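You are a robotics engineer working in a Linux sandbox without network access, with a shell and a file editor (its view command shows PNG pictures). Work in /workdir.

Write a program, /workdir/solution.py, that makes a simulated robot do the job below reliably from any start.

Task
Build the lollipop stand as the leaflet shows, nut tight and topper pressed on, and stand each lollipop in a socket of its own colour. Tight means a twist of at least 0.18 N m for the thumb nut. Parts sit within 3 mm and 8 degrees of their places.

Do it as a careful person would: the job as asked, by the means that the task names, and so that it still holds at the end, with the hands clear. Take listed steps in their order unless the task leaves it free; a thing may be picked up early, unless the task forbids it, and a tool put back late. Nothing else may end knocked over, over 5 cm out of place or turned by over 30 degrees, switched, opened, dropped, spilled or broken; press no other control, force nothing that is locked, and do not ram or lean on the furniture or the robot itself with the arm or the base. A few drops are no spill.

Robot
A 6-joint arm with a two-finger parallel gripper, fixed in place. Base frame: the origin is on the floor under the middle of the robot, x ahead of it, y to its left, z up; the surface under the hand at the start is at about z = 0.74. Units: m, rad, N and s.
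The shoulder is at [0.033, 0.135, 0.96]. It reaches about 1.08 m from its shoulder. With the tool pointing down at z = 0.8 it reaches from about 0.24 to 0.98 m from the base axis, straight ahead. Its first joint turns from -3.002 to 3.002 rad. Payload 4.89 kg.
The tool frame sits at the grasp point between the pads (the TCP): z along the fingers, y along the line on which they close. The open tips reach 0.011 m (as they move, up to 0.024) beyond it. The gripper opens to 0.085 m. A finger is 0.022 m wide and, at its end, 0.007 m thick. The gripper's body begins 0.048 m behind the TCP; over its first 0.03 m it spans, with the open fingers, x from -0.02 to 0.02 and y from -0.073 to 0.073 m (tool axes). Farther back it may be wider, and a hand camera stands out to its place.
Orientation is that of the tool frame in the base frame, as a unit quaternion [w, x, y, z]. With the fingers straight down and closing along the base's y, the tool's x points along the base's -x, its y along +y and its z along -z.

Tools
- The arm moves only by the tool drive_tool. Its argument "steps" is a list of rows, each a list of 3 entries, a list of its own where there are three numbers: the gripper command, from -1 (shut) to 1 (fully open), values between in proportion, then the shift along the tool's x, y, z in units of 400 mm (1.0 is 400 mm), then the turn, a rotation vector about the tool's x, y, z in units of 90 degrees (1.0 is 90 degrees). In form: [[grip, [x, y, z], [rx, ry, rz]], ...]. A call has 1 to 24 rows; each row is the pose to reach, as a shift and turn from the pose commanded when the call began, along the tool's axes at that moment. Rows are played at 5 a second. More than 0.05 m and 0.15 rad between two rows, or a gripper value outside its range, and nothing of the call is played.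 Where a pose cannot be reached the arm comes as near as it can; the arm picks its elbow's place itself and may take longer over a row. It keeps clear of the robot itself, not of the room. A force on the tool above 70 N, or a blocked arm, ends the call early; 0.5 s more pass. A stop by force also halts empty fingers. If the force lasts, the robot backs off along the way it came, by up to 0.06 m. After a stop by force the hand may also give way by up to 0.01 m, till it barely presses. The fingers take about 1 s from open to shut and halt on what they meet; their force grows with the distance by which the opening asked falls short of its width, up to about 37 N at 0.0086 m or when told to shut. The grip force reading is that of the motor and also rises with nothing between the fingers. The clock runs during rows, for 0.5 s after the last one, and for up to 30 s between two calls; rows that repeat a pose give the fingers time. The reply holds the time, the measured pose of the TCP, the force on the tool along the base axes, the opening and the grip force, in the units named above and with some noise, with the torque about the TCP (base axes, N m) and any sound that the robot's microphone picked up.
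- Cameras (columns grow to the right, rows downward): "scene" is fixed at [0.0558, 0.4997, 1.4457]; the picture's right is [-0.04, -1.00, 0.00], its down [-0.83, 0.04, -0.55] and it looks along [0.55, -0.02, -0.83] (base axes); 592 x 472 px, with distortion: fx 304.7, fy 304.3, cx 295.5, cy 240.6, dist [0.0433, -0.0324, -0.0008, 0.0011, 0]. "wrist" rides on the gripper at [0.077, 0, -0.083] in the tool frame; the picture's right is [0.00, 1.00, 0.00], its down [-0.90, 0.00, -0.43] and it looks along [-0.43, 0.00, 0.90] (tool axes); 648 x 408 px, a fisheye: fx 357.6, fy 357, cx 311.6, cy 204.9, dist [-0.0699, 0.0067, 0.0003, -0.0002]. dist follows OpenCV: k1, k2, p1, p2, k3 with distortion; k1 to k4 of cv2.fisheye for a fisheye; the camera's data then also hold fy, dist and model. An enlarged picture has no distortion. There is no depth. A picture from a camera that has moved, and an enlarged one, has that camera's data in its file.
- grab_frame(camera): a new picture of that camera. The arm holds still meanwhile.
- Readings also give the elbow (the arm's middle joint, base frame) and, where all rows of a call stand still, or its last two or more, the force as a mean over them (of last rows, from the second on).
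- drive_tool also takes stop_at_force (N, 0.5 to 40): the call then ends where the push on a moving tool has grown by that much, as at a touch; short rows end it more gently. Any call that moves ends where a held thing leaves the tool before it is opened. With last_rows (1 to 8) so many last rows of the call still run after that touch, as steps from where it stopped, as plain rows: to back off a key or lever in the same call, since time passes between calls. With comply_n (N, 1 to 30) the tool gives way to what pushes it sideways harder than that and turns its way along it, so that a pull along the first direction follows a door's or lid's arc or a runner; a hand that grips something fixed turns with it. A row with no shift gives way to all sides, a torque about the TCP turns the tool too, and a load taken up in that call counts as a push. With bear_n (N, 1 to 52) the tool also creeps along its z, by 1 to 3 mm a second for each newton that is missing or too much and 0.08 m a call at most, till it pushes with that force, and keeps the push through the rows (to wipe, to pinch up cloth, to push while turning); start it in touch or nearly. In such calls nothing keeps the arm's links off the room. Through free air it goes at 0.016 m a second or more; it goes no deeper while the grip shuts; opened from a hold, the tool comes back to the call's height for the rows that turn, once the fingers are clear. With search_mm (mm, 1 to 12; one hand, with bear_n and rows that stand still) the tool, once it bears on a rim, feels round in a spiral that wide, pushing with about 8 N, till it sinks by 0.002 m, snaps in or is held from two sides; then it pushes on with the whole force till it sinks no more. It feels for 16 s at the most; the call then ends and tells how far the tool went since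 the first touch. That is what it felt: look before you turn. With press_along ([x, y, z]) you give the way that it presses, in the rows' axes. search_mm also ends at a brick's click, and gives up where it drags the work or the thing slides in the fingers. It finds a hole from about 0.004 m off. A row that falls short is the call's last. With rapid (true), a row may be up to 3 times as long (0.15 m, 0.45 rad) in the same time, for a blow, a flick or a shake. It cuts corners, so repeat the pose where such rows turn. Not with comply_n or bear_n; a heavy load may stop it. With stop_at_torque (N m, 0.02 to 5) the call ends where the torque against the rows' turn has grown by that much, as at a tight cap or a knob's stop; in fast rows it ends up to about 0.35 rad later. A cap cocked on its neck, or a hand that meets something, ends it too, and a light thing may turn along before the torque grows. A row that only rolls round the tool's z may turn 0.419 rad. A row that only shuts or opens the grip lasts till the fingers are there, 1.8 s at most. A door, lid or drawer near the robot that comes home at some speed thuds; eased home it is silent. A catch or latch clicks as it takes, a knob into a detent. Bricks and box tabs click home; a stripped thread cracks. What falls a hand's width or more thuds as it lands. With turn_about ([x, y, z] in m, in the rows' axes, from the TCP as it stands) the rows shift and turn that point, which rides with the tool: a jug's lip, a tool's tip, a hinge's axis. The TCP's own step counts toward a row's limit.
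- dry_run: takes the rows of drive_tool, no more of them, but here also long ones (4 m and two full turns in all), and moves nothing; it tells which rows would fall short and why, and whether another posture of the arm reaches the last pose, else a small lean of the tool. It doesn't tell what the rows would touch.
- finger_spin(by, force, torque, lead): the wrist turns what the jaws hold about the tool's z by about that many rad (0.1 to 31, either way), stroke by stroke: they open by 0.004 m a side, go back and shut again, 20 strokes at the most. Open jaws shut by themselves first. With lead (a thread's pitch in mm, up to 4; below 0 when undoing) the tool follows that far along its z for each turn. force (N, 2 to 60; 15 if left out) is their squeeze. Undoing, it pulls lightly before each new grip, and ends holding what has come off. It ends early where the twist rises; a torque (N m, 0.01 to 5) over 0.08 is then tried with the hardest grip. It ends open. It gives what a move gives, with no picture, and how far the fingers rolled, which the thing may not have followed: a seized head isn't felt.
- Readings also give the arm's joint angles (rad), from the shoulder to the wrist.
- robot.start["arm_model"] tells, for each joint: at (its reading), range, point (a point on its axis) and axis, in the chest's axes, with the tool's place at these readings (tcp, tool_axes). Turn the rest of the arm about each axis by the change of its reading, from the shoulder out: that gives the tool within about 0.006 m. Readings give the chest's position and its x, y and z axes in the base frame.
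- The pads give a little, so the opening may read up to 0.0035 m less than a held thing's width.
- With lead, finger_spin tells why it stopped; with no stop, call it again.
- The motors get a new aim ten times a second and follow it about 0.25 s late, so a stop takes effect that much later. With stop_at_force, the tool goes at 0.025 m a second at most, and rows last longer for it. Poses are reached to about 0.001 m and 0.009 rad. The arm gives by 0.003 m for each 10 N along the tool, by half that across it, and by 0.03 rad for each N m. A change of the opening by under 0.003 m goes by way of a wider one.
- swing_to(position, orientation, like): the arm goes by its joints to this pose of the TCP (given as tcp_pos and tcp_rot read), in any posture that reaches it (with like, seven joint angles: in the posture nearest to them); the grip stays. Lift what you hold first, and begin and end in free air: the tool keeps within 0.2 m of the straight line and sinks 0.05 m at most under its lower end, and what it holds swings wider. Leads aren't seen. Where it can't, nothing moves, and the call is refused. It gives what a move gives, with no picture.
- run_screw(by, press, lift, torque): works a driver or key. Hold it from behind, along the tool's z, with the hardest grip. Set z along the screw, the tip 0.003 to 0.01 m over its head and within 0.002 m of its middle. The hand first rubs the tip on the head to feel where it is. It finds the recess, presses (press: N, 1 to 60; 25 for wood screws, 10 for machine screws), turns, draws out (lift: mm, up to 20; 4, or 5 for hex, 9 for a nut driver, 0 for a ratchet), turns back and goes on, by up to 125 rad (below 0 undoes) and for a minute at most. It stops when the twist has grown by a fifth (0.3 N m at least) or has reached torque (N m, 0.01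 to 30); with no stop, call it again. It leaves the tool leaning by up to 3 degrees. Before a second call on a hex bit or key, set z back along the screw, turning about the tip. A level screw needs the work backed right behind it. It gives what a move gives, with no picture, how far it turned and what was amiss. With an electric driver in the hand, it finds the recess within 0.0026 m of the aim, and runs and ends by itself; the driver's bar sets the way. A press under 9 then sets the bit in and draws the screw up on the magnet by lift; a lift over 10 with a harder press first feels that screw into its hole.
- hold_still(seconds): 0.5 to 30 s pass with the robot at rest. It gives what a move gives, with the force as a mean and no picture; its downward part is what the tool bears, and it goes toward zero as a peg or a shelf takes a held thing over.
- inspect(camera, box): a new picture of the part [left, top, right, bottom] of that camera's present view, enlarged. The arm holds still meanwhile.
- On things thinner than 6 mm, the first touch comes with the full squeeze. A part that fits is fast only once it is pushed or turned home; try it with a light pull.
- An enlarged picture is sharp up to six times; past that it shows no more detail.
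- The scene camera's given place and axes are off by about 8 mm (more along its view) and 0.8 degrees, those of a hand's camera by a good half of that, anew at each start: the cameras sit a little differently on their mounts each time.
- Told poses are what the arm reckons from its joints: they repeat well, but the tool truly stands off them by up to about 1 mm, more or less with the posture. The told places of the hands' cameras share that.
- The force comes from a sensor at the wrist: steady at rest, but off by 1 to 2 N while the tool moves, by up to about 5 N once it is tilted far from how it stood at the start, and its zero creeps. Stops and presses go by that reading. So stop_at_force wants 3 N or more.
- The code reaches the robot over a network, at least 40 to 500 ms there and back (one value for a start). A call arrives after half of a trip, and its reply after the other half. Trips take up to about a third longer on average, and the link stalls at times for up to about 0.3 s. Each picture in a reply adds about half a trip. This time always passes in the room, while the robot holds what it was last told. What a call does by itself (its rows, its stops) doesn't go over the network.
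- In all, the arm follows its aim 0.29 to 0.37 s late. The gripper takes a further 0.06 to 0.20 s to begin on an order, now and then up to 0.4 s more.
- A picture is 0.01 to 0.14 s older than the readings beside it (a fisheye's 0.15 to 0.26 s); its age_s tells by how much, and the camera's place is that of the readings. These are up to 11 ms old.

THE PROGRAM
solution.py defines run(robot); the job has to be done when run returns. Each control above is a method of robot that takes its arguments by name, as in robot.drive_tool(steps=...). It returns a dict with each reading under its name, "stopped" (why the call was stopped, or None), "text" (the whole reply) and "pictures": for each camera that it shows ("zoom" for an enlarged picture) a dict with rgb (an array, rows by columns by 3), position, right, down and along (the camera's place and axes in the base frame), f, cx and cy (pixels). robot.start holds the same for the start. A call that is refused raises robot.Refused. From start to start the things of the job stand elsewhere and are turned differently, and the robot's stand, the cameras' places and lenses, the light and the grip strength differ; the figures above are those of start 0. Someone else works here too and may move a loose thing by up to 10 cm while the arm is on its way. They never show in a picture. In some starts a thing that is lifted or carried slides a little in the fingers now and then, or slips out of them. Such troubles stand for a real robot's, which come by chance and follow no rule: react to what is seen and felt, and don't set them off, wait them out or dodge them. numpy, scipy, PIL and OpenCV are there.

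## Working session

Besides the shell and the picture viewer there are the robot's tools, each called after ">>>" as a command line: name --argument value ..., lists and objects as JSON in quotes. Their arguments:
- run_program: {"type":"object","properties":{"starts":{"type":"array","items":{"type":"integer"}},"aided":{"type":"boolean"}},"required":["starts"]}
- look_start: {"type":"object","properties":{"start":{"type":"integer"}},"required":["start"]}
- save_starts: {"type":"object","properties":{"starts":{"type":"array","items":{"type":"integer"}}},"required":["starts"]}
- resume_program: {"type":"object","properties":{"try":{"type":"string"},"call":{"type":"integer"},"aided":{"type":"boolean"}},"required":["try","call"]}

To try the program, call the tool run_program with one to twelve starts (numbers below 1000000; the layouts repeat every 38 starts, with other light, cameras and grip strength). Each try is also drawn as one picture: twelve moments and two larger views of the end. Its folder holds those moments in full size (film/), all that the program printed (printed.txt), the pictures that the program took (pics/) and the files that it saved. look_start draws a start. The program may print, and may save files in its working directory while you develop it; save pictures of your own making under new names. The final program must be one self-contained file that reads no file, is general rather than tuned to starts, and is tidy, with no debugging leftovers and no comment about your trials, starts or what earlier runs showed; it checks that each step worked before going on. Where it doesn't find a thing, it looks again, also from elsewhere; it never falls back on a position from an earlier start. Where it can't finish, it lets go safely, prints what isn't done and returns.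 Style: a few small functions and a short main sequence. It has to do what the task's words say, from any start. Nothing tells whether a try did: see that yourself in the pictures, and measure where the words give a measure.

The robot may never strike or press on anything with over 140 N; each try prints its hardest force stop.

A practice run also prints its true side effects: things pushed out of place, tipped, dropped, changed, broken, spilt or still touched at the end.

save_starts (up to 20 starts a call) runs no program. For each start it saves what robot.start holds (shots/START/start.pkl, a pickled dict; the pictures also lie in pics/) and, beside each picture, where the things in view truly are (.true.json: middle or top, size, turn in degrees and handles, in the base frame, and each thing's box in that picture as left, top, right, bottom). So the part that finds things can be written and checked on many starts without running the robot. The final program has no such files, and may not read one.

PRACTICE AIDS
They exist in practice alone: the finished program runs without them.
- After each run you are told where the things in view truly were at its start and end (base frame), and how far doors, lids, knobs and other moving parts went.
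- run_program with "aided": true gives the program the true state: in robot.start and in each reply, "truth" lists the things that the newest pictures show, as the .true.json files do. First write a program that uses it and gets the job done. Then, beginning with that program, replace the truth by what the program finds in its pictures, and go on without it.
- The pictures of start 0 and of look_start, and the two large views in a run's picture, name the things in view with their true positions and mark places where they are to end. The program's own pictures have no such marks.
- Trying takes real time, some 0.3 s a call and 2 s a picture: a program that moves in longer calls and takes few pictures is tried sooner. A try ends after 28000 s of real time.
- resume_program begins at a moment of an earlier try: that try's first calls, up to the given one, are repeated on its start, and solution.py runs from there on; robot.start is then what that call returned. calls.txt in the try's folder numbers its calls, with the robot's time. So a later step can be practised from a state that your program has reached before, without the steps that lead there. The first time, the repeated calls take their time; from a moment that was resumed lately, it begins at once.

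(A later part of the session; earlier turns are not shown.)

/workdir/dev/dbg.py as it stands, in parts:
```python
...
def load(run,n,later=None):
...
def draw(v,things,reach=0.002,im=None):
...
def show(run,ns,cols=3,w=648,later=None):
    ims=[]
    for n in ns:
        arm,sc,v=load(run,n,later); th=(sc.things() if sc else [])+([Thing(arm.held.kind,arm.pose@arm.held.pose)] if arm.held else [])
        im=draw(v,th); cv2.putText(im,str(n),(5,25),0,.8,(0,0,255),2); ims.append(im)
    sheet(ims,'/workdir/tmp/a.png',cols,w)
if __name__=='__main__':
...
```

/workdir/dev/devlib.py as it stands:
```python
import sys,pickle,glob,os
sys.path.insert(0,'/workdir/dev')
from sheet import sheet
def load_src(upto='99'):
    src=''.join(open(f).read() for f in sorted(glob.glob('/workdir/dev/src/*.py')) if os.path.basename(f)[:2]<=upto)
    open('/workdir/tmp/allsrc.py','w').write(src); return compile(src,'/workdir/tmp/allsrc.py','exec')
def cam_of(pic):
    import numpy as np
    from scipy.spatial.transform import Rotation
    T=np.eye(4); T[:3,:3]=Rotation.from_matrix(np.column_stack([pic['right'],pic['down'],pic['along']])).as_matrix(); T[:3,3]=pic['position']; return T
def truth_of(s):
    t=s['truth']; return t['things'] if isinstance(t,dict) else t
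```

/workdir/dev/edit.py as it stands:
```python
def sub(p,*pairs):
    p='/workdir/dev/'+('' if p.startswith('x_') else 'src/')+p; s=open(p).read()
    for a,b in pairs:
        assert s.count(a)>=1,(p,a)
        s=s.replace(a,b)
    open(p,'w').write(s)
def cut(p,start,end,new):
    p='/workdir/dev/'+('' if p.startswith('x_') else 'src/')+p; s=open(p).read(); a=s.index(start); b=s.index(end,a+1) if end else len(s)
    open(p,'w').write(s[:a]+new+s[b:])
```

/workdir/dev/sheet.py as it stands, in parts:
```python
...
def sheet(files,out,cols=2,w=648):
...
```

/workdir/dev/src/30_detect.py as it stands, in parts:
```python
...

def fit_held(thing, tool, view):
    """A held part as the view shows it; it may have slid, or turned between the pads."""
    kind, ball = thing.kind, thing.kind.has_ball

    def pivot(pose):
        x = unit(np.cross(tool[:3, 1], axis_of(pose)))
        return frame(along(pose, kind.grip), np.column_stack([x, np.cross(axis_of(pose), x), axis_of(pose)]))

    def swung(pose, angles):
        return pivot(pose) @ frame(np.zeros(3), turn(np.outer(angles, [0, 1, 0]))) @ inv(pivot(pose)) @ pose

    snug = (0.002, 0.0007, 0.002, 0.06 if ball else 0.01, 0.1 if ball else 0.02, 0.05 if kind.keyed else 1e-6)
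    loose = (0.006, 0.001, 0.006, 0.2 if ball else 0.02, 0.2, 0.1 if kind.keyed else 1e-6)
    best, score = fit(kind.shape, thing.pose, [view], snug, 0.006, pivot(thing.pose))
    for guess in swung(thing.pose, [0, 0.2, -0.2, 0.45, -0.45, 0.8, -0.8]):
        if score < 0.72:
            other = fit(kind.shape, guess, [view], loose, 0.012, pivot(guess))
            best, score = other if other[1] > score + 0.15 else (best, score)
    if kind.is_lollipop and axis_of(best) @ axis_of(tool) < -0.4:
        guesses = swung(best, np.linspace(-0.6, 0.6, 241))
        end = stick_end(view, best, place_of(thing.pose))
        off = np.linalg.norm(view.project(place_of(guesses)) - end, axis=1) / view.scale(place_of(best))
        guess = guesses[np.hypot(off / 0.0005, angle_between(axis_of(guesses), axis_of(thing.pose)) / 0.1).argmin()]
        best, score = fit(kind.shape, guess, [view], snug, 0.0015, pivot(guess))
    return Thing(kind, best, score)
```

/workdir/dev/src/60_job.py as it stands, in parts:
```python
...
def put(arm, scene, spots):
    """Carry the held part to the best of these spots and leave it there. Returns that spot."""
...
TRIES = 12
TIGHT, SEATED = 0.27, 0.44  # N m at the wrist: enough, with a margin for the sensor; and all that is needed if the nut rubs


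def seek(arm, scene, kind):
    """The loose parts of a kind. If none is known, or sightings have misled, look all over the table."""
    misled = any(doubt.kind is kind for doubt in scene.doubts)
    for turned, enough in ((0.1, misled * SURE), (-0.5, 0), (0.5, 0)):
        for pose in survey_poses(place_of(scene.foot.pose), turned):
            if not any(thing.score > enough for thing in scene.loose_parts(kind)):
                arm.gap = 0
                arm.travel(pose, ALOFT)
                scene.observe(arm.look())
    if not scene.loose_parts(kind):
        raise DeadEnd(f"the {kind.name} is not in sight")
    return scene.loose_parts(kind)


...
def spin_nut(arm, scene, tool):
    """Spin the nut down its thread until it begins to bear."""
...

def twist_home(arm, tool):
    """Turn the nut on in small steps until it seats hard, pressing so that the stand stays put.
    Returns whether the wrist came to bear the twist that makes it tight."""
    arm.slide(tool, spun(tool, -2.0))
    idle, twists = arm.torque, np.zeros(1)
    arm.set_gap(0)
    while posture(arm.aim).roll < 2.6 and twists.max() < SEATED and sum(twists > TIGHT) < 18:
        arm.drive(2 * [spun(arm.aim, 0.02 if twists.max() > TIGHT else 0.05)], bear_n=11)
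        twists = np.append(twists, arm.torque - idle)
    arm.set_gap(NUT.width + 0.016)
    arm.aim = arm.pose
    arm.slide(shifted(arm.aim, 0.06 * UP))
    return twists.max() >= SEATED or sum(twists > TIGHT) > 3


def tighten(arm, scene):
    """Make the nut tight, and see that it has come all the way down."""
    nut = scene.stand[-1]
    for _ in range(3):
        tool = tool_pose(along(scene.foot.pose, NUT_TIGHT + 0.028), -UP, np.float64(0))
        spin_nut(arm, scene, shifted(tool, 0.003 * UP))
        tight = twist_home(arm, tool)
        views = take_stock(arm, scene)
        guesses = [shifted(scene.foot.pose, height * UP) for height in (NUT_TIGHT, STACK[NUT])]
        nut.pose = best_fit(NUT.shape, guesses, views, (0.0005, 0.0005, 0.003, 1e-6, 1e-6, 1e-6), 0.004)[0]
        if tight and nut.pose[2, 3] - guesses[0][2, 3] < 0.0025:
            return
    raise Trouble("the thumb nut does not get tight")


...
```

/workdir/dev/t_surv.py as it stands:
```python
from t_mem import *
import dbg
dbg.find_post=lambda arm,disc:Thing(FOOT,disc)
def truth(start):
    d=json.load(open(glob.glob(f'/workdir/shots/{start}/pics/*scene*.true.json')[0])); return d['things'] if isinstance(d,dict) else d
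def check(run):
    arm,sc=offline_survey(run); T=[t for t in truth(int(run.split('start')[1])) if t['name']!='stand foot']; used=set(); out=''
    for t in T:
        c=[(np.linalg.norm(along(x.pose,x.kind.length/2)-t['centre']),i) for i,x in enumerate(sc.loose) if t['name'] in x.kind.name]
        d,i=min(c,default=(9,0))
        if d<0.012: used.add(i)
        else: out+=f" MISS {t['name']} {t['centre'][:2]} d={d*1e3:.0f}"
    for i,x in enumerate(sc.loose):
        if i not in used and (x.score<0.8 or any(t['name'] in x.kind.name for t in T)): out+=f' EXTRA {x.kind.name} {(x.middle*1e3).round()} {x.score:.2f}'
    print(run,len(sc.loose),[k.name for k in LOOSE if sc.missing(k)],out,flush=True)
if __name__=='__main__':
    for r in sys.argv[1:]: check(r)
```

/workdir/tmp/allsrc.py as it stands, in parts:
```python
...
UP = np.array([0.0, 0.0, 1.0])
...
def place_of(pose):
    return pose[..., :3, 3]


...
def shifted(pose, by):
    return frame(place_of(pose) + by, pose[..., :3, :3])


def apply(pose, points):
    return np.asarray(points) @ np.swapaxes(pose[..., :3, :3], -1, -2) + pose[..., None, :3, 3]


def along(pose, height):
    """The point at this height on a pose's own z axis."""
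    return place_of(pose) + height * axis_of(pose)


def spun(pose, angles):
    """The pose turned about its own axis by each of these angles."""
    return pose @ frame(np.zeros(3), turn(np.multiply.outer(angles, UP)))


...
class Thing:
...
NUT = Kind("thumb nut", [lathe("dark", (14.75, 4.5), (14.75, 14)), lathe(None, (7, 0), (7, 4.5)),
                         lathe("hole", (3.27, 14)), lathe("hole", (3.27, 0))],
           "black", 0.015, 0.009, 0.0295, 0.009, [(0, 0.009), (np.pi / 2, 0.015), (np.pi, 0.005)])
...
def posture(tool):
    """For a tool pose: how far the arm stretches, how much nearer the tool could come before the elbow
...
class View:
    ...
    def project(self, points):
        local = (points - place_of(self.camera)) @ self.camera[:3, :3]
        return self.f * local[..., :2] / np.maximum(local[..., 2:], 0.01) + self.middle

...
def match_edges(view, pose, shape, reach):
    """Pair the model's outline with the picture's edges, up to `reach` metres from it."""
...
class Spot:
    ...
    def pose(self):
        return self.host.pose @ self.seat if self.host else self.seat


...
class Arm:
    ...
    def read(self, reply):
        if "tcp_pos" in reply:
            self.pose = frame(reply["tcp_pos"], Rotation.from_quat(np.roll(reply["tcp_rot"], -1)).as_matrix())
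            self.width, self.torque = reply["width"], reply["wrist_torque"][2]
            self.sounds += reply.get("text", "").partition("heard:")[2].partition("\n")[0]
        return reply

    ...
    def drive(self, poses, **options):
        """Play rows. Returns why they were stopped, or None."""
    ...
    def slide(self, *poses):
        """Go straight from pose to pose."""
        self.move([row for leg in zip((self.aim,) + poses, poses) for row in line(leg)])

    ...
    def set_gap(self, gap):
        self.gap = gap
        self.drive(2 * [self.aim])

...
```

```bash
cd /workdir; cat runs/029_start3/log.txt | awk 'NR<=6 || NR%5==0 || NR>44' | cut -c1-110
```

```text
t 511.1 T 0.03 F [0.6, -0.1, 0.3] z 0.9365 w 0.0448 roll -2.008 None 
t 512.7 T 0.03 F [1.0, -0.1, 0.2] z 0.9366 w 0.0295 roll -2.007 None 
t 513.9 T 0.10 F [-1.2, -1.6, 12.4] z 0.9365 w 0.0295 roll -1.958 None 
t 515.1 T 0.09 F [-0.9, -1.7, 10.4] z 0.9365 w 0.0295 roll -1.906 None 
t 516.3 T 0.12 F [-1.1, -1.9, 12.2] z 0.9365 w 0.0295 roll -1.860 None 
t 517.5 T 0.10 F [-1.3, -1.7, 12.8] z 0.9365 w 0.0295 roll -1.808 None 
t 522.3 T 0.10 F [-1.1, -2.1, 12.5] z 0.9365 w 0.0295 roll -1.611 None 
t 528.3 T 0.14 F [-1.0, -1.9, 12.3] z 0.9364 w 0.0295 roll -1.362 None 
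t 534.3 T 0.19 F [-1.1, -1.5, 9.9] z 0.9363 w 0.0293 roll -1.114 None 
t 540.3 T 0.19 F [-0.7, -1.9, 10.1] z 0.9363 w 0.0293 roll -0.860 None 
t 546.3 T 0.20 F [-0.9, -1.9, 10.0] z 0.9363 w 0.0293 roll -0.613 None 
t 552.5 T 0.21 F [-1.4, -1.6, 10.3] z 0.9363 w 0.0293 roll -0.365 None 
t 558.5 T 0.24 F [-1.7, -1.9, 12.5] z 0.9362 w 0.0293 roll -0.110 None 
t 564.6 T 0.28 F [-1.0, -1.3, 10.1] z 0.9361 w 0.0293 roll 0.135 None 
t 565.8 T 0.27 F [-1.4, -2.2, 11.1] z 0.9361 w 0.0293 roll 0.180 None 
t 567.0 T 0.25 F [-1.3, -2.4, 10.4] z 0.9361 w 0.0293 roll 0.230 None 
t 568.2 T 0.25 F [-1.5, -2.9, 10.6] z 0.9361 w 0.0293 roll 0.280 None 
t 569.4 T 0.30 F [-1.1, -2.2, 10.3] z 0.9361 w 0.0293 roll 0.330 None 
t 570.6 T 0.36 F [-1.1, -1.9, 9.5] z 0.9361 w 0.0293 roll 0.382 None 
t 571.8 T 0.31 F [-1.2, -2.4, 12.4] z 0.9361 w 0.0293 roll 0.403 None 
t 573.0 T 0.30 F [-1.6, -1.2, 11.7] z 0.9361 w 0.0293 roll 0.423 None 
t 574.2 T 0.29 F [-1.6, -1.7, 12.4] z 0.9361 w 0.0293 roll 0.442 None 
t 575.4 T 0.29 F [-0.8, -1.4, 9.7] z 0.9361 w 0.0293 roll 0.462 None 
t 576.6 T 0.27 F [-1.9, -2.7, 9.8] z 0.9360 w 0.0293 roll 0.481 None 
t 577.8 T 0.28 F [-0.9, -2.1, 10.7] z 0.9360 w 0.0293 roll 0.501 None 
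t 579.0 T 0.28 F [-1.8, -2.6, 12.5] z 0.9360 w 0.0293 roll 0.520 None 
t 580.2 T 0.31 F [-1.6, -1.2, 12.1] z 0.9360 w 0.0293 roll 0.541 None 
t 581.4 T 0.32 F [-1.3, -1.6, 10.9] z 0.9360 w 0.0293 roll 0.564 None 
t 582.6 T 0.28 F [-1.1, -2.2, 9.9] z 0.9360 w 0.0293 roll 0.585 None 
t 583.8 T 0.29 F [-1.4, -1.9, 12.4] z 0.9360 w 0.0293 roll 0.603 None 
t 585.0 T 0.33 F [-1.6, -2.2, 12.1] z 0.9357 w 0.0295 roll 0.622 None 
t 586.2 T 0.56 F [-2.0, -2.1, 12.0] z 0.9357 w 0.0295 roll 0.631 None 
t 588.2 T 0.04 F [0.4, -0.4, 0.3] z 0.9357 w 0.0456 roll 0.631 None 
t 589.6 T 0.03 F [0.4, -0.4, -0.2] z 0.9906 w 0.0456 roll 0.650 None 
```

```bash
cd /workdir/dev
python3 - <<'EOF'
from edit import *
cut('60_job.py','def twist_home','def tighten','''def twist_home(arm, tool):
    """Turn the nut on in small steps until it seats hard, pressing so that the stand stays put.
    Returns whether the wrist came to bear the twist that makes it tight."""
    arm.slide(tool, spun(tool, -2.0))
    idle, twists = arm.torque, np.zeros(1)
    arm.set_gap(0)
    while posture(arm.aim).roll < 2.6 and twists.max() < SEATED and sum(twists > TIGHT) < 24:
        arm.drive(2 * [spun(arm.aim, 0.035)], bear_n=11)
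        twists = np.append(twists, arm.torque - idle)
    arm.set_gap(NUT.width + 0.016)
    arm.aim = arm.pose
    arm.slide(shifted(arm.aim, 0.06 * UP))
    return twists.max() >= SEATED or sum(twists > TIGHT) > 3


''')
cut('60_job.py','TIGHT, SEATED','\n\ndef seek','''TIGHT = 0.27  # N m at the wrist, with a margin for its sensor
SEATED = 0.47  # leaves enough for the seat even when the nut rubs on the collar
''')
sub('60_job.py',('NUT_TIGHT + 0.028), -UP','NUT_TIGHT + 0.029), -UP'),('spin_nut(arm, scene, shifted(tool, 0.003 * UP))','spin_nut(arm, scene, shifted(tool, 0.002 * UP))'))
EOF
grep -n "TOPPER\|topper" ../runs/027_start12/log.txt | head -30 | cut -c1-170; grep -h -A3 "lower on foot.*topper" ../runs/027_*/log.txt | cut -c1-170
```

```text
82:[ 241  622.2] PICK topper [483. 765. 792.] tilt 3 goals 1
83:[ 243  629.0]   #61 confirm topper s 0.91 moved [-1.  -0.4  0.6] tilt 0
89:[ 252  646.4]   ?? MISSED foot short 6.3 raised 0.0 side [ 0.3 -0.5] topper
93:[ 257  653.8]   ?? MISSED foot short 6.0 raised 0.0 side [-0.2  0.5] topper
97:[ 262  661.4]   ?? MISSED foot short 5.5 raised 0.0 side [-0.2  0. ] topper
101:[ 267  669.0]   ?? MISSED foot short 5.7 raised 0.0 side [-0.   0.2] topper
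105:[ 272  676.3]   ?? MISSED foot short 5.3 raised -0.0 side [-0.1 -0.8] topper
109:[ 277  683.7]   ?? MISSED foot short 5.3 raised 0.0 side [-0.3  0.2] topper
113:[ 282  691.1]   ?? MISSED foot short 5.6 raised 0.0 side [0.2 0.1] topper
116:[ 287  698.9]    lower on foot short -0.4 raised 0.0 side [0.5 0.1] topper
118:[ 291  704.8]   #71 shows topper True [0.74]
119:[ 291  704.8]   #71 left topper at goal
[ 287  698.9]    lower on foot short -0.4 raised 0.0 side [0.5 0.1] topper
[ 288  701.7]     drive_tool STOP stopped in row 11 ['heard: snap'] F [4.6, -1.6, -0.4] z 0.9883 w 0.0473 
[ 291  704.8]   #71 shows topper True [0.74]
[ 291  704.8]   #71 left topper at goal
--
[ 258  673.1]    lower on foot short -0.2 raised 0.0 side [-0.   0.1] topper
[ 259  675.5]     drive_tool STOP stopped in row 9  F [-3.9, -1.0, 0.8] z 0.9856 w 0.0476 
[ 262  679.1]   #62 shows topper True [0.91]
[ 262  679.1]   #62 left topper at goal
--
[ 236  621.7]    lower on foot short 0.1 raised 0.0 side [ 0.2 -0.1] topper
[ 237  624.1]     drive_tool STOP stopped in row 9  F [1.2, -1.6, 2.2] z 0.988 w 0.0476 
[ 240  627.3]   #52 shows topper True [0.89]
[ 240  627.3]   #52 left topper at goal
--
[ 227  562.6]    lower on foot short 0.2 raised 0.0 side [ 0.1 -0.3] topper
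[ 228  564.7]     drive_tool STOP stopped in row 8  F [0.6, -0.3, 0.1] z 0.9874 w 0.0476 
[ 231  567.6]   #50 shows topper True [0.88]
[ 231  567.6]   #50 left topper at goal
--
[ 192  532.9]    lower on foot short 0.0 raised 0.0 side [ 0.3 -0.3] topper
[ 193  534.9]     drive_tool STOP stopped in row 7  F [0.0, -0.3, 0.9] z 0.9884 w 0.0472 
[ 196  537.9]   #46 shows topper True [0.86]
[ 196  537.9]   #46 left topper at goal
```

```bash
cd /workdir; sed -n 82,119p runs/027_start12/log.txt | sed -e 's/array//g' -e 's/  */ /g' | cut -c1-150; grep -h -B4 "lower on foot.*topper" runs/027_start{3,7}/log.txt | sed -e 's/  */ /g'| cut -c1-150
```

```text
[ 241 622.2] PICK topper [483. 765. 792.] tilt 3 goals 1
[ 243 629.0] #61 confirm topper s 0.91 moved [-1. -0.4 0.6] tilt 0
[ 244 630.7] grasp cost 1.1 gap 66 lean [20. -0.] tool tilt 20
[ 248 638.0] #62 hold s [0.78] grip [ 0.1 -0.2 12.8] lean [19.8 0.1] tip moved [-0.8 0.2 2.1] w 47.3
[ 250 641.5] #63 hold s [0.88] grip [-1. 0.1 14.6] lean [20.4 0.3] tip moved [-0.6 0.5 1.6] w 47.3
[ 250 641.5] host foot [-0.8 0.4 -0.1] turn [-0. -0. -0.2] s [0.73, 0.56]
[ 252 646.4] drive_tool STOP stopped in row 11 F [2.2, -0.3, -0.3] z 0.9969 w 0.0473 
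[ 252 646.4] ?? MISSED foot short 6.3 raised 0.0 side [ 0.3 -0.5] topper
[ 255 648.9] #64 hold s [0.84] grip [-1.2 0.3 15.4] lean [20.6 0.2] tip moved [-0.1 0.1 0.8] w 47.3
[ 255 648.9] host foot [ 0. -0. -0.3] turn [-0. -0. 0.4] s [0.76, 0.52]
[ 257 653.8] drive_tool STOP stopped in row 11 F [2.0, -0.3, 0.7] z 0.997 w 0.0473 
[ 257 653.8] ?? MISSED foot short 6.0 raised 0.0 side [-0.2 0.5] topper
[ 260 656.3] #65 hold s [0.77] grip [-1.8 -0.2 16.3] lean [20.6 0.2] tip moved [-0.5 -0.4 0.9] w 47.3
[ 260 656.3] host foot [-0. -0.3 -0. ] turn [0. 0. 0.1] s [0.74, 0.56]
[ 262 661.4] drive_tool STOP stopped in row 12 F [2.1, -0.3, 0.3] z 0.9971 w 0.0473 
[ 262 661.4] ?? MISSED foot short 5.5 raised 0.0 side [-0.2 0. ] topper
[ 265 664.2] #66 hold s [0.8] grip [-1.6 -0.1 15.9] lean [20.6 0.2] tip moved [ 0.1 0.1 -0.5] w 47.3
[ 265 664.2] host foot [-0.1 0. 0.1] turn [0. 0. 0.1] s [0.74, 0.52]
[ 267 669.0] drive_tool STOP stopped in row 12 F [2.3, -0.4, 0.6] z 0.997 w 0.0473 
[ 267 669.0] ?? MISSED foot short 5.7 raised 0.0 side [-0. 0.2] topper
[ 270 671.5] #67 hold s [0.8] grip [-1.7 -0.1 16.3] lean [20.6 0.1] tip moved [-0.1 -0.1 0.4] w 47.3
[ 270 671.5] host foot [ 0.1 -0.1 -0.1] turn [-0. -0. 0.1] s [0.75, 0.52]
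[ 272 676.3] drive_tool STOP stopped in row 12 F [2.5, -0.3, 0.2] z 0.9969 w 0.0473 
[ 272 676.3] ?? MISSED foot short 5.3 raised -0.0 side [-0.1 -0.8] topper
[ 275 678.8] #68 hold s [0.83] grip [-1.8 -0.1 16.2] lean [20.7 0.2] tip moved [-0. 0. -0.1] w 47.3
[ 275 678.8] host foot [-0. 0.1 0.2] turn [ 0. 0. -0.] s [0.74, 0.56]
[ 277 683.7] drive_tool STOP stopped in row 12 F [2.4, 0.0, 0.2] z 0.997 w 0.0473 
[ 277 683.7] ?? MISSED foot short 5.3 raised 0.0 side [-0.3 0.2] topper
[ 280 686.2] #69 hold s [0.86] grip [-1.4 0.1 15.6] lean [20.5 0.2] tip moved [ 0.2 0.2 -0.5] w 47.3
[ 280 686.2] host foot [-0.2 0.1 0.1] turn [-0. 0. 0.1] s [0.73, 0.52]
[ 282 691.1] drive_tool STOP stopped in row 11 F [2.5, -0.3, 0.8] z 0.997 w 0.0473 
[ 282 691.1] ?? MISSED foot short 5.6 raised 0.0 side [0.2 0.1] topper
[ 285 693.9] #70 hold s [0.85] grip [-1.2 -0.2 15.8] lean [20.4 0.1] tip moved [ 0.1 -0.3 0.2] w 47.3
[ 285 693.9] host foot [ 0.1 -0.1 -0.2] turn [-0. -0. 0.4] s [0.77, 0.52]
[ 287 698.9] lower on foot short -0.4 raised 0.0 side [0.5 0.1] topper
[ 288 701.7] drive_tool STOP stopped in row 11 ['heard: snap'] F [4.6, -1.6, -0.4] z 0.9883 w 0.0473 
[ 291 704.8] #71 shows topper True [0.74]
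[ 291 704.8] #71 left topper at goal
[ 253 665.3] ?? MISSED foot short 8.7 raised 0.0 side [-0.7 -0.2] topper
[ 256 667.9] #61 hold s [0.77] grip [-0.2 0.7 10.9] lean [39.5 0.2] tip moved [ 0.1 -0.1 0.1] w 47.6
[ 256 667.9] host foot [0.7 0.3 0.1] turn [-0. 0. 0.5] s [0.62, 0.72]
[ 258 673.1] drive_tool ['heard: snap'] F [-1.4, 0.3, 1.1] z 0.986 w 0.0476 
[ 258 673.1] lower on foot short -0.2 raised 0.0 side [-0. 0.1] topper
--
[ 188 524.3] #44 hold s [0.84] grip [ 0.3 0.4 11.6] lean [19.5 0. ] tip moved [-0.1 0.2 0.7] w 47.2
[ 190 527.7] #45 hold s [0.96] grip [ 0.4 0.4 11.4] lean [19.3 -0. ] tip moved [-0. -0.1 -0.1] w 47.2
[ 190 527.7] host foot [-0.8 1.1 -0.2] turn [-0. -0. 0.] s [0.76, 0.48]
[ 192 532.9] drive_tool ['heard: snap'] F [-1.6, -1.2, 3.4] z 0.9884 w 0.0472 
[ 192 532.9] lower on foot short 0.0 raised 0.0 side [ 0.3 -0.3] topper
```

```bash
cd /workdir/dev; python3 - <<'EOF'
from dbg import *
ims=[]
for run,n in (('027_start12',62),('027_start12',66),('027_start7',45)):
    arm,sc,v=load(run,n)
    t=Thing(arm.held.kind,arm.pose@arm.held.pose)
    im=draw(v,[t],0.003); cv2.putText(im,f'{run} {n}',(5,25),0,.8,(0,0,255),2); ims.append(im)
    print(along(arm.held.pose,0.052)*1e3)
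sheet(ims,'/workdir/tmp/a.png',3,648)
EOF
```

```text
[ 0.7 -0.4 10.8]
[-1.8 -0.2 16.3]
[ 0.3  0.4 11.6]
```

View /workdir/tmp/a.png

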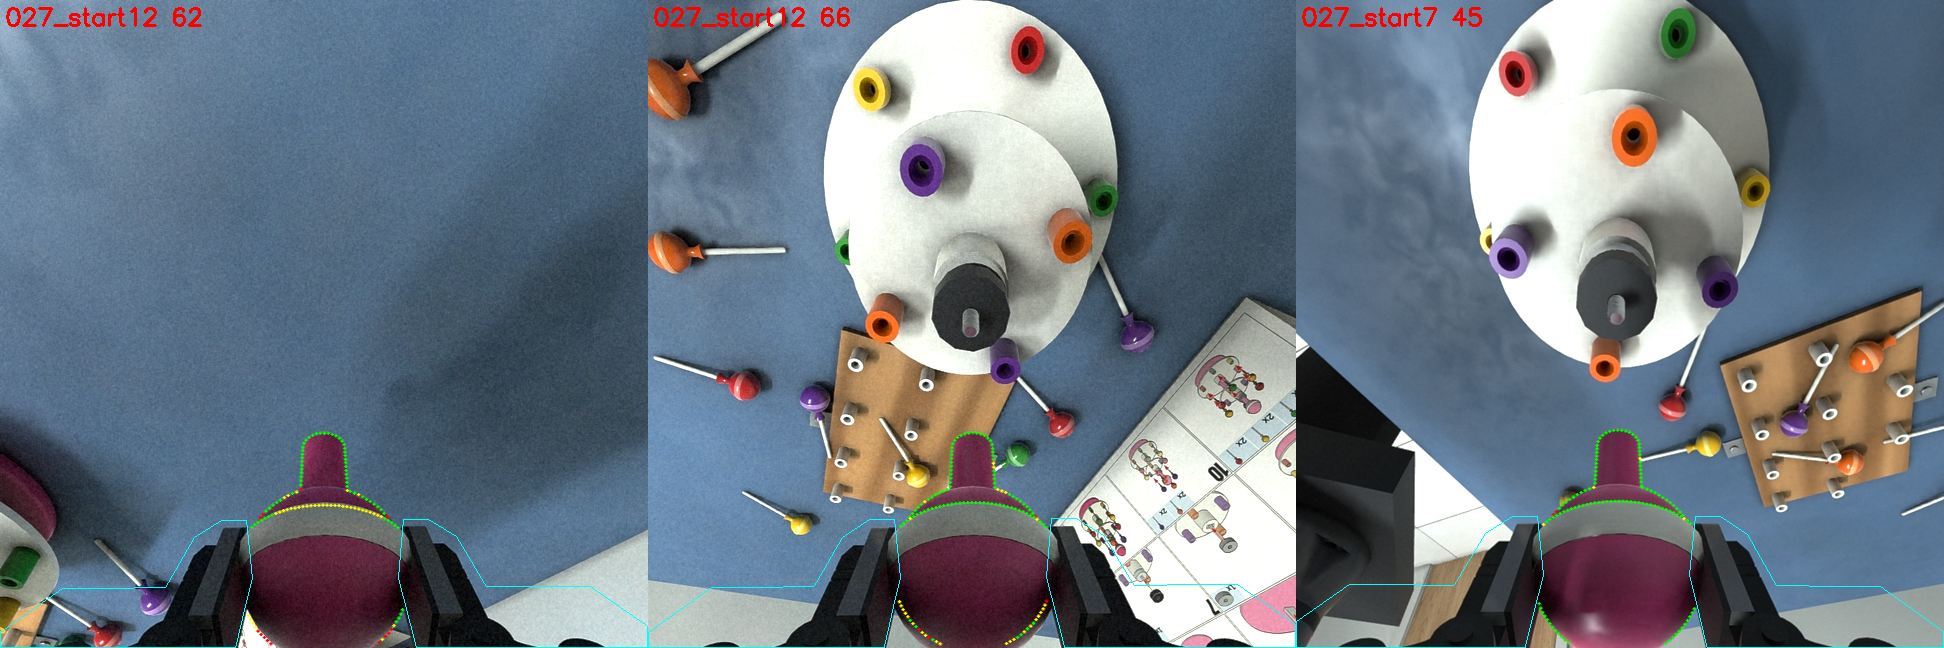

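```bash
cd /workdir; for f in runs/0{15,23,25,27}_*/log.txt; do awk -v f=$f '/PICK/{k=($0~/topper/)} k&&/hold s/{sub(/.*hold s/,""); gsub(/  +/," "); print substr(f,6,11), $0}' $f | head -4; done | cut -c1-120
```

```text
015_start0/  [0.92] grip [ 0.3 -0.3 11.6] lean [19.8 0.1] tip moved [-0.3 0.2 1.5] w 47.1
015_start0/  [0.93] grip [ 0.3 0.2 11. ] lean [19.4 -0.1] tip moved [-0.4 0.3 -0.5] w 47.1
015_start1/  [0.9] grip [-0.3 -0.3 11.8] lean [19.4 -0.4] tip moved [-0.4 -0.3 1.1] w 47.6
015_start1/  [0.99] grip [-0.4 -0.3 12.5] lean [19.7 -0.3] tip moved [0.2 0.1 0.6] w 47.6
015_start2/  [0.85] grip [ 0.6 0.4 10.9] lean [19.6 0. ] tip moved [-0.3 0.4 0.8] w 47.6
015_start2/  [0.74] grip [ 0.2 -0.1 11.1] lean [19.9 0.1] tip moved [-0.1 -0.4 0.1] w 47.6
015_start35  [0.9] grip [ 0. -0.2 10.9] lean [19.5 -0.1] tip moved [-0.4 0.2 0. ] w 47.3
015_start35  [0.89] grip [-0. 0.3 10.9] lean [19.4 -0.3] tip moved [-0.1 0.3 -0. ] w 47.3
015_start5/  [0.89] grip [-1.2 0.6 12. ] lean [30.9 0. ] tip moved [-0.1 0.6 1.1] w 47.3
015_start5/  [0.86] grip [-1.2 1.2 11. ] lean [29.9 7.5] tip moved [-1. 7.4 -0.9] w 46.9
015_start5/  [0.85] grip [-1.4 1.2 10.9] lean [30.2 7.5] tip moved [-0.1 0.1 -0.2] w 46.9
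015_start5/  [0.82] grip [-1.3 1.2 10.8] lean [29.9 7.5] tip moved [-0. -0.1 0.1] w 46.9
023_start1/  [0.9] grip [-0.1 -0.4 12. ] lean [19.3 -0.1] tip moved [-0.4 -0.5 0.8] w 47.6
023_start1/  [0.96] grip [-0.3 -0.1 12.4] lean [19.5 -0. ] tip moved [-0. 0.4 0.4] w 47.6
023_start2/  [0.84] grip [ 0. 0.2 12.3] lean [19.6 0.1] tip moved [-0.6 0.4 1.5] w 47.6
023_start2/  [0.72, 0.73, 0.73, 0.72, 0.74, 0.23, 0.31, 0.38] grip [-0.4 0.1 12.4] lean [19.9 -0. ] tip moved [-0.2 -0.2
023_start2/  [0.92] grip [-0. -0.4 11.5] lean [18.7 0.2] tip moved [-1. -0. 1.3] w 47.2
023_start2/  [0.87] grip [-0.1 -0.2 11.4] lean [18.1 0.2] tip moved [-0.6 0.2 0.1] w 47.2
023_start29  [0.96] grip [ 0.3 0.3 10.8] lean [19.7 0.2] tip moved [-0.3 0. 0.5] w 47.7
023_start29  [0.92] grip [-0.6 0.3 11.6] lean [69.8 0.1] tip moved [-0.7 0.8 0.8] w 47.1
023_start29  [0.92] grip [-0.3 0.3 11.5] lean [69.6 0.1] tip moved [0.3 0.1 0.1] w 47.1
023_start29  [0.93] grip [ 0.5 0. 10.1] lean [40.6 -0.2] tip moved [ 0.8 -0. -0.1] w 47.1
023_start35  [0.87] grip [ 1.3 0.2 10.1] lean [19.5 0.2] tip moved [0. 0.9 0.3] w 47.3
023_start35  [0.9] grip [ 1.4 0.2 10. ] lean [19.4 0. ] tip moved [-0. -0.1 -0. ] w 47.3
023_start6/  [0.89] grip [-0.3 -0. 12.4] lean [19.9 0.1] tip moved [-0.4 0.4 1.1] w 47.6
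023_start6/  [0.94] grip [ 0.2 -0.1 11.9] lean [19.6 0.2] tip moved [ 0.2 -0. -0.4] w 47.6
027_start12  [0.78] grip [ 0.1 -0.2 12.8] lean [19.8 0.1] tip moved [-0.8 0.2 2.1] w 47.3
027_start12  [0.88] grip [-1. 0.1 14.6] lean [20.4 0.3] tip moved [-0.6 0.5 1.6] w 47.3
027_start12  [0.84] grip [-1.2 0.3 15.4] lean [20.6 0.2] tip moved [-0.1 0.1 0.8] w 47.3
027_start12  [0.77] grip [-1.8 -0.2 16.3] lean [20.6 0.2] tip moved [-0.5 -0.4 0.9] w 47.3
027_start18  [0.97] grip [ 0.4 0. 11.9] lean [20. -0.5] tip moved [-0.3 0.2 0.6] w 47.6
027_start3/  [0.83] grip [ 0.5 0.8 10.5] lean [28.7 0.1] tip moved [-0.8 0.6 0.6] w 47.2
027_start3/  [0.74] grip [ 0.3 0.7 10.4] lean [29.2 0.1] tip moved [ 0.2 -0.1 -0.3] w 47.2
027_start3/  [0.87] grip [ 0.6 -0.1 10.7] lean [40.7 0.1] tip moved [1.2 0.4 0.2] w 47.6
027_start3/  [0.78] grip [-0.3 0.7 10.8] lean [39.5 0.3] tip moved [-1.8 1. 0.9] w 47.6
027_start33  [0.98] grip [-0.2 -0.2 12.5] lean [19.7 0. ] tip moved [-0.1 -0.1 1.2] w 47.6
027_start33  [0.98] grip [-0.3 -0.4 11.7] lean [19.5 -0.1] tip moved [-0.3 -0.3 -0.7] w 47.6
027_start4/  [0.98] grip [-0.4 0.1 10.8] lean [19.3 0.2] tip moved [-1.2 1.1 0.5] w 47.6
027_start4/  [0.98] grip [-0.1 0.1 10.6] lean [19.4 0. ] tip moved [ 0.3 -0.2 -0.3] w 47.6
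027_start7/  [0.84] grip [ 0.3 0.4 11.6] lean [19.5 0. ] tip moved [-0.1 0.2 0.7] w 47.2
027_start7/  [0.96] grip [ 0.4 0.4 11.4] lean [19.3 -0. ] tip moved [-0. -0.1 -0.1] w 47.2
```

```bash
cd /workdir/dev; cat t_zoom.py; python3 - <<'EOF'
from dbg import *
ims=[]
for run,n in (('027_start12',62),('027_start7',44),('027_start3',59)):
    arm,sc,v=load(run,n)
    t=Thing(arm.held.kind,arm.pose@arm.held.pose)
    im=np.clip(v.rgb*(150/v.level),0,255).astype('u1')[:,:,::-1].copy()
    im=cv2.resize(im[410:648,210:440],None,fx=3,fy=3,interpolation=cv2.INTER_CUBIC)
    e=match_edges(v,t.pose,t.kind.shape,0.003); p=v.project(apply(t.pose,e.points))
    for q in p: cv2.circle(im,tuple(((q-[210,410]+.5)*3-.5).round().astype(int)),2,(0,255,0),-1)
    ims.append(im); print(arm.held.kind.name, place_of(arm.fix)*1e3)
cv2.imwrite('/workdir/tmp/a.png',np.hstack(ims))
EOF
```

```text
from t_surv import *
def crop(v,things,c,k=5,half=200,mask=None):
    c=v.project(c); im=np.clip(v.rgb*(110/v.level),0,255).astype('u1')[:,:,::-1]
    if mask: im=np.repeat(np.uint8(v.masks[mask]*255)[:,:,None],3,2)
    M=np.float32([[k,0,half-k*c[0]],[0,k,half-k*c[1]]]); im=cv2.warpAffine(im,M,(2*half,2*half),flags=cv2.INTER_LINEAR)
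    for t in things:
        e=match_edges(v,t.pose,t.kind.shape,0.001); p=v.project(apply(t.pose,e.points)); m=misses(e,t.pose)
        for q,cl,x in zip(p,e.clear,m): cv2.circle(im,tuple(((q-c)*k+half).round().astype(int)),2,(0,255,0) if cl and abs(x)<1.2 else (0,255,255) if cl else (0,0,255),-1)
    return im
if __name__=='__main__':
    ims=[]; t=Thing(LONG_SLEEVE,frame([-.003,.786,.74]))
    for mask in (None,'pink'):
      for n in (8,9,10):
        arm,sc,v=load('026_start13',n); ims.append(crop(v,[t],t.middle,4,mask=mask)); print(refit(t,[v],.003).score)
    sheet(ims,'../tmp/a.png',6,300)
topper [-0.6 -0.1  2.2]
topper [ 0.3 -0.6  3.4]
topper [ 6.9  3.4 -1.4]
```

View /workdir/tmp/a.png

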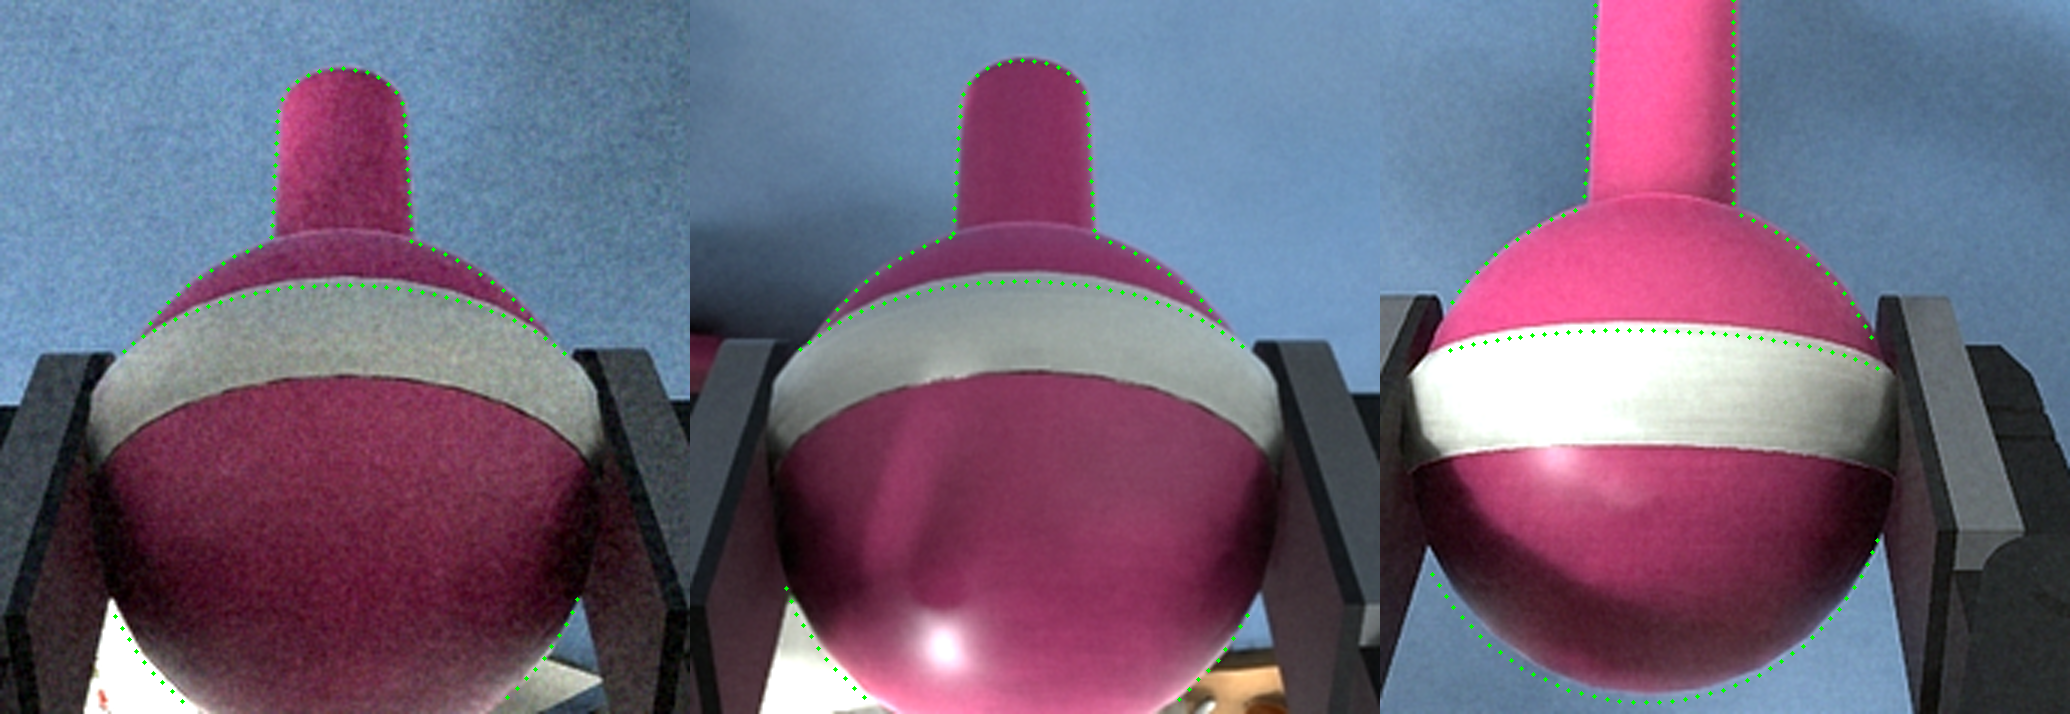

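```bash
cd /workdir/dev; cat > t_chain.py <<'EOF'
from dbg import *
import inspect as I, dbg
src=open('src/30_detect.py').read(); src=src[src.index('def fit_held'):]
for px,pz in ((0.002,0.002),(0.001,0.002),(0.0007,0.0015),(0.0005,0.001)):
    exec(src.replace('snug = (0.002, 0.0007, 0.002,',f'snug = ({px}, 0.0007, {pz},'),dbg.__dict__)
    for run,ns in (('027_start12',range(62,68)),('027_start7',(44,45)),('027_start3',(59,60,61)),('027_start33',(50,51))):
        held=None; out=[]
        for n in ns:
            arm,sc,v=load(run,n)
            if not arm.held: continue
            held=held or arm.held
            seen=dbg.fit_held(Thing(held.kind,arm.pose@held.pose),arm.pose,v); held=Thing(held.kind,inv(arm.pose)@seen.pose)
            out.append(f'{along(held.pose,held.kind.grip)[[0,2]]*1e3} {seen.score:.2f}')
        print(px,pz,run,*out)
EOF
python3 t_chain.py
```

```text
0.002 0.002 027_start12 [ 0.1 12.8] 0.78 [-1.  14.6] 0.88 [-1.2 15.4] 0.84 [-1.8 16.3] 0.77 [-1.6 15.9] 0.80 [-1.7 16.3] 0.80
0.002 0.002 027_start7 [ 0.3 11.6] 0.84 [ 0.4 11.4] 0.96
0.002 0.002 027_start3 [ 0.6 10.7] 0.87 [-0.3 10.8] 0.78 [-0.2 10.9] 0.77
0.002 0.002 027_start33 [-0.2 12.5] 0.98 [-0.3 11.7] 0.98
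0.001 0.002 027_start12 [ 0.8 11.2] 0.86 [ 0.6 11.1] 0.83 [ 0.9 11.1] 0.86 [ 0.7 11.3] 0.84 [ 0.8 11. ] 0.87 [ 0.8 11.1] 0.86
0.001 0.002 027_start7 [ 0.2 11.7] 0.82 [ 0.3 11.5] 0.96
0.001 0.002 027_start3 [ 0.6 10.7] 0.88 [-0.2 10.7] 0.77 [-0.2 10.9] 0.77
0.001 0.002 027_start33 [-0.1 12.5] 0.98 [-0.3 11.7] 0.98
0.0007 0.0015 027_start12 [ 0.9 11.2] 0.86 [ 0.7 10.9] 0.87 [ 0.9 11. ] 0.86 [ 0.8 11.1] 0.85 [ 0.7 11.1] 0.85 [ 0.8 11.1] 0.87
0.0007 0.0015 027_start7 [ 0.2 11.6] 0.84 [ 0.3 11.5] 0.96
0.0007 0.0015 027_start3 [ 0.6 10.7] 0.88 [-0.  10.5] 0.76 [-0.1 10.8] 0.76
0.0007 0.0015 027_start33 [-0.1 12.4] 0.98 [-0.3 11.8] 0.98
0.0005 0.001 027_start12 [ 0.9 11.2] 0.87 [ 0.7 10.9] 0.87 [ 0.9 11. ] 0.86 [ 0.8 11.1] 0.85 [ 0.8 11. ] 0.86 [ 0.8 11.1] 0.87
0.0005 0.001 027_start7 [ 0.2 11.6] 0.85 [ 0.3 11.5] 0.96
0.0005 0.001 027_start3 [ 0.6 10.7] 0.88 [ 0.1 10.4] 0.76 [-0.  10.7] 0.76
0.0005 0.001 027_start33 [-0.  12.3] 0.98 [-0.3 11.7] 0.98
```

```bash
cd /workdir; for f in runs/0{23,25,27}_*/log.txt; do awk -v f=$f '/PICK/{k=($0~/nut|collar/); n=$0; sub(/.*PICK /,"",n)} k&&/hold s|MISSED/{sub(/.*hold s/,""); sub(/.*MISSED/,"MISSED"); gsub(/  +/," "); print substr(f,6,11), substr(n,1,6), $0}' $f; done | grep -B3 -A3 MISSED | cut -c1-130 | head -60
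```

```text
023_start35 collar  [0.89] grip [ 0.7 0.3 18.4] lean [-0. -0.] tip moved [-0. 0.3 -0.3] w 28.0
023_start35 thumb   [1.0] grip [ 3.3 -0.4 17. ] lean [19.6 -0.1] tip moved [ 0.9 0.1 -1.6] w 29.7
023_start35 thumb   [0.98] grip [ 3.4 -0. 16.7] lean [19.9 -0.1] tip moved [ 0.2 0.4 -0.3] w 29.7
023_start35 thumb  MISSED foot short 20.3 raised 0.0 side [0.8 0.2] thumb nut
023_start35 thumb   [0.97] grip [ 3.8 -0.2 16.3] lean [19.9 0.1] tip moved [ 0.4 -0.2 -0.4] w 29.7
023_start35 thumb  MISSED foot short 19.3 raised -0.0 side [-0.1 -0.1] thumb nut
023_start35 thumb   [1.0] grip [ 3.9 -0.1 16.2] lean [20. 0.1] tip moved [ 0.2 0.1 -0.1] w 29.7
023_start6/ collar  [0.98] grip [ 0.4 -0.2 18.9] lean [-0.1 0.1] tip moved [ 0.4 -0.6 -0.4] w 27.3
023_start6/ collar  [0.81] grip [ 0.5 -0. 19. ] lean [0.1 0. ] tip moved [0.1 0.2 0.1] w 27.3
--
025_start35 thumb   [1.0] grip [ 4. -0.4 16.5] lean [29.6 0. ] tip moved [ 0.1 -0.3 -0.3] w 30.1
025_start7/ collar  [0.91] grip [ 3.3 0.6 23.3] lean [20.3 -0.2] tip moved [-0.3 -0.2 -0.1] w 26.8
025_start7/ collar  [1.0] grip [ 3. 0.4 23.1] lean [20.4 -0.4] tip moved [-0.4 -0.2 -0.2] w 26.8
025_start7/ collar MISSED foot short 11.8 raised 0.0 side [0.1 0.6] collar
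025_start7/ thumb   [1.0] grip [ 2.9 -0.3 17.8] lean [20.1 0.1] tip moved [ 0.4 -0.2 -0.9] w 30.0
025_start7/ thumb   [1.0] grip [ 2.9 -0. 17.7] lean [20.3 -0. ] tip moved [-0. 0.2 -0.1] w 30.0
025_start8/ collar  [1.0] grip [ 0.6 -0.2 18. ] lean [-0.4 0. ] tip moved [ 0.7 -0.2 -0.9] w 27.1
--
027_start33 collar  [0.98] grip [ 1.4 -0. 20.7] lean [ 9.9 -0.1] tip moved [-0.2 0.2 0. ] w 27.6
027_start33 thumb   [1.0] grip [ 4.4 0.2 17.3] lean [29.6 0.3] tip moved [ 0.4 -1.2 -0.9] w 30.1
027_start33 thumb   [1.0] grip [ 4.7 -0.2 17.4] lean [29.8 0.3] tip moved [ 0.3 -0.3 0. ] w 30.1
027_start33 thumb  MISSED foot short 20.2 raised 0.0 side [0. 0.] thumb nut
027_start33 thumb   [1.0] grip [ 4.7 -0.2 17. ] lean [29.8 0.2] tip moved [-0.1 -0. -0.3] w 30.1
027_start33 thumb  MISSED foot short 20.6 raised 0.0 side [-0.1 0.1] thumb nut
027_start33 thumb   [1.0] grip [ 4.7 -0.1 17. ] lean [30. 0.2] tip moved [ 0.1 0.1 -0. ] w 30.1
027_start4/ collar  [0.97] grip [ 0.4 -0.1 19.6] lean [ 0.2 -0.2] tip moved [0.2 0.6 0.5] w 27.2
027_start4/ collar  [0.81] grip [ 0.5 -0. 19.4] lean [ 0.2 -0.2] tip moved [ 0.1 0.1 -0.2] w 27.2
```

```bash
cd /workdir/dev; cat > t_chain.py <<'EOF'
from dbg import *
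import dbg,re
src=open('src/30_detect.py').read(); src=src[src.index('def fit_held'):]
fs=[]
for px,pz in ((0.002,0.002),(0.001,0.0015)):
    exec(src.replace('snug = (0.002, 0.0007, 0.002,',f'snug = ({px}, 0.0007, {pz},'),dbg.__dict__); fs.append(dbg.fit_held)
rows=[]
for run in ('027_start33','027_start7','027_start4'):
    for n in map(int,re.findall(r'#(\d+) hold',open(f'../runs/{run}/log.txt').read())):
        arm,sc,v=load(run,n)
        if not arm.held: continue
        k=arm.held.kind
        a,b=[f(Thing(k,arm.pose@arm.held.pose),arm.pose,v) for f in fs]
        d=place_of(inv(a.pose)@b.pose)*1e3; rows.append(np.linalg.norm(d))
        if np.linalg.norm(d)>.7 or a.score-b.score>.08: print(run,n,k.name,d,round(a.score,2),round(b.score,2),'from prior',place_of(inv(arm.pose@arm.held.pose)@a.pose)*1e3)
print(len(rows),np.percentile(rows,[50,90,99]).round(2).tolist())
EOF
python3 t_chain.py
```

```text
027_start33 69 yellow lollipop [-0.5  0.   0.5] 0.91 0.89 from prior [ 1.  -0.2 -0.8]
128 [0.02, 0.22, 0.68]
```

```bash
cd /workdir/dev; python3 - <<'EOF'
from edit import *
sub('30_detect.py',('snug = (0.002, 0.0007, 0.002,','snug = (0.001, 0.0007, 0.0015,'))
EOF
cd ..; grep -n -E '!!|PICK' runs/027_start18/log.txt | tail -12 | cut -c1-140; ls runs/027_start18/shots | tail -1;  grep -n -E '!!|PICK' runs/027_start4/log.txt | tail -12 | cut -c1-140; ls runs/027_start4/shots | tail -1; grep -n -E '!!|PICK' runs/027_start16/log.txt | tail -6 | cut -c1-140; ls runs/027_start16/shots | tail -1; cat dev/t_surv.py | head -30
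```

```text
13:[  57  131.9] PICK short sleeve [604.  38. 751.] tilt 0 goals 1
22:[  73  166.9] PICK large tier [196. 568. 745.] tilt 0 goals 1
31:[  89  203.8] PICK long sleeve [232. 312. 770.] tilt 0 goals 1
40:[ 105  235.6] PICK small tier [476. 482. 745.] tilt 0 goals 1
49:[ 120  264.9] PICK collar [417. 590. 744.] tilt 0 goals 1
58:[ 134  290.7] PICK thumb nut [620. 645. 749.] tilt 0 goals 1
74:[ 218  580.1] PICK topper [169. 877. 793.] tilt 0 goals 1
79:[ 227  601.7] !! TROUBLE the topper slipped out of the fingers
84:[ 247  638.6] !! TROUBLE there is no way to grip the topper
87:[ 261  668.6] !! TROUBLE there is no way to grip the topper
90:[ 275  698.7] !! TROUBLE there is no way to grip the topper
91:[ 275  698.7] !! TROUBLE there is no way to grip the topper
074.pkl
279:[ 891 1770.8] !! TROUBLE there is no way to grip the red lollipop
286:[ 905 1800.0] !! TROUBLE there is no way to grip the red lollipop
291:[ 919 1828.8] !! TROUBLE there is no way to grip the red lollipop
292:[ 919 1828.8] !! TROUBLE there is no way to grip the red lollipop
297:[ 974 1920.9] PICK orange lollipop [ 574. -652.  753.] tilt 82 goals 1
299:[ 976 1927.2] !! TROUBLE the orange lollipop is not where it was
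304:[1031 2021.1] !! TROUBLE the orange lollipop is not in sight
312:[1057 2071.5] PICK orange lollipop [ 617. -627.  753.] tilt 82 goals 1
314:[1059 2077.5] !! TROUBLE the orange lollipop is not where it was
318:[1114 2171.6] !! TROUBLE the orange lollipop is not in sight
325:[1169 2268.1] !! TROUBLE the orange lollipop is not in sight
326:[1169 2268.1] !! TROUBLE the orange lollipop is not in sight
455.pkl
59:[ 130  284.5] !! TROUBLE there is no way to grip the thumb nut
62:[ 144  312.8] !! TROUBLE there is no way to grip the thumb nut
64:[ 155  332.4] PICK thumb nut [130. 693. 756.] tilt 1 goals 1
66:[ 158  340.9] !! TROUBLE there is no way to grip the thumb nut
69:[ 173  371.6] !! TROUBLE there is no way to grip the thumb nut
70:[ 173  371.6] !! TROUBLE there is no way to grip the thumb nut
060.pkl
from t_mem import *
import dbg
dbg.find_post=lambda arm,disc:Thing(FOOT,disc)
def truth(start):
    d=json.load(open(glob.glob(f'/workdir/shots/{start}/pics/*scene*.true.json')[0])); return d['things'] if isinstance(d,dict) else d
def check(run):
    arm,sc=offline_survey(run); T=[t for t in truth(int(run.split('start')[1])) if t['name']!='stand foot']; used=set(); out=''
    for t in T:
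        c=[(np.linalg.norm(along(x.pose,x.kind.length/2)-t['centre']),i) for i,x in enumerate(sc.loose) if t['name'] in x.kind.name]
        d,i=min(c,default=(9,0))
        if d<0.012: used.add(i)
        else: out+=f" MISS {t['name']} {t['centre'][:2]} d={d*1e3:.0f}"
    for i,x in enumerate(sc.loose):
        if i not in used and (x.score<0.8 or any(t['name'] in x.kind.name for t in T)): out+=f' EXTRA {x.kind.name} {(x.middle*1e3).round()} {x.score:.2f}'
    print(run,len(sc.loose),[k.name for k in LOOSE if sc.missing(k)],out,flush=True)
if __name__=='__main__':
    for r in sys.argv[1:]: check(r)
```

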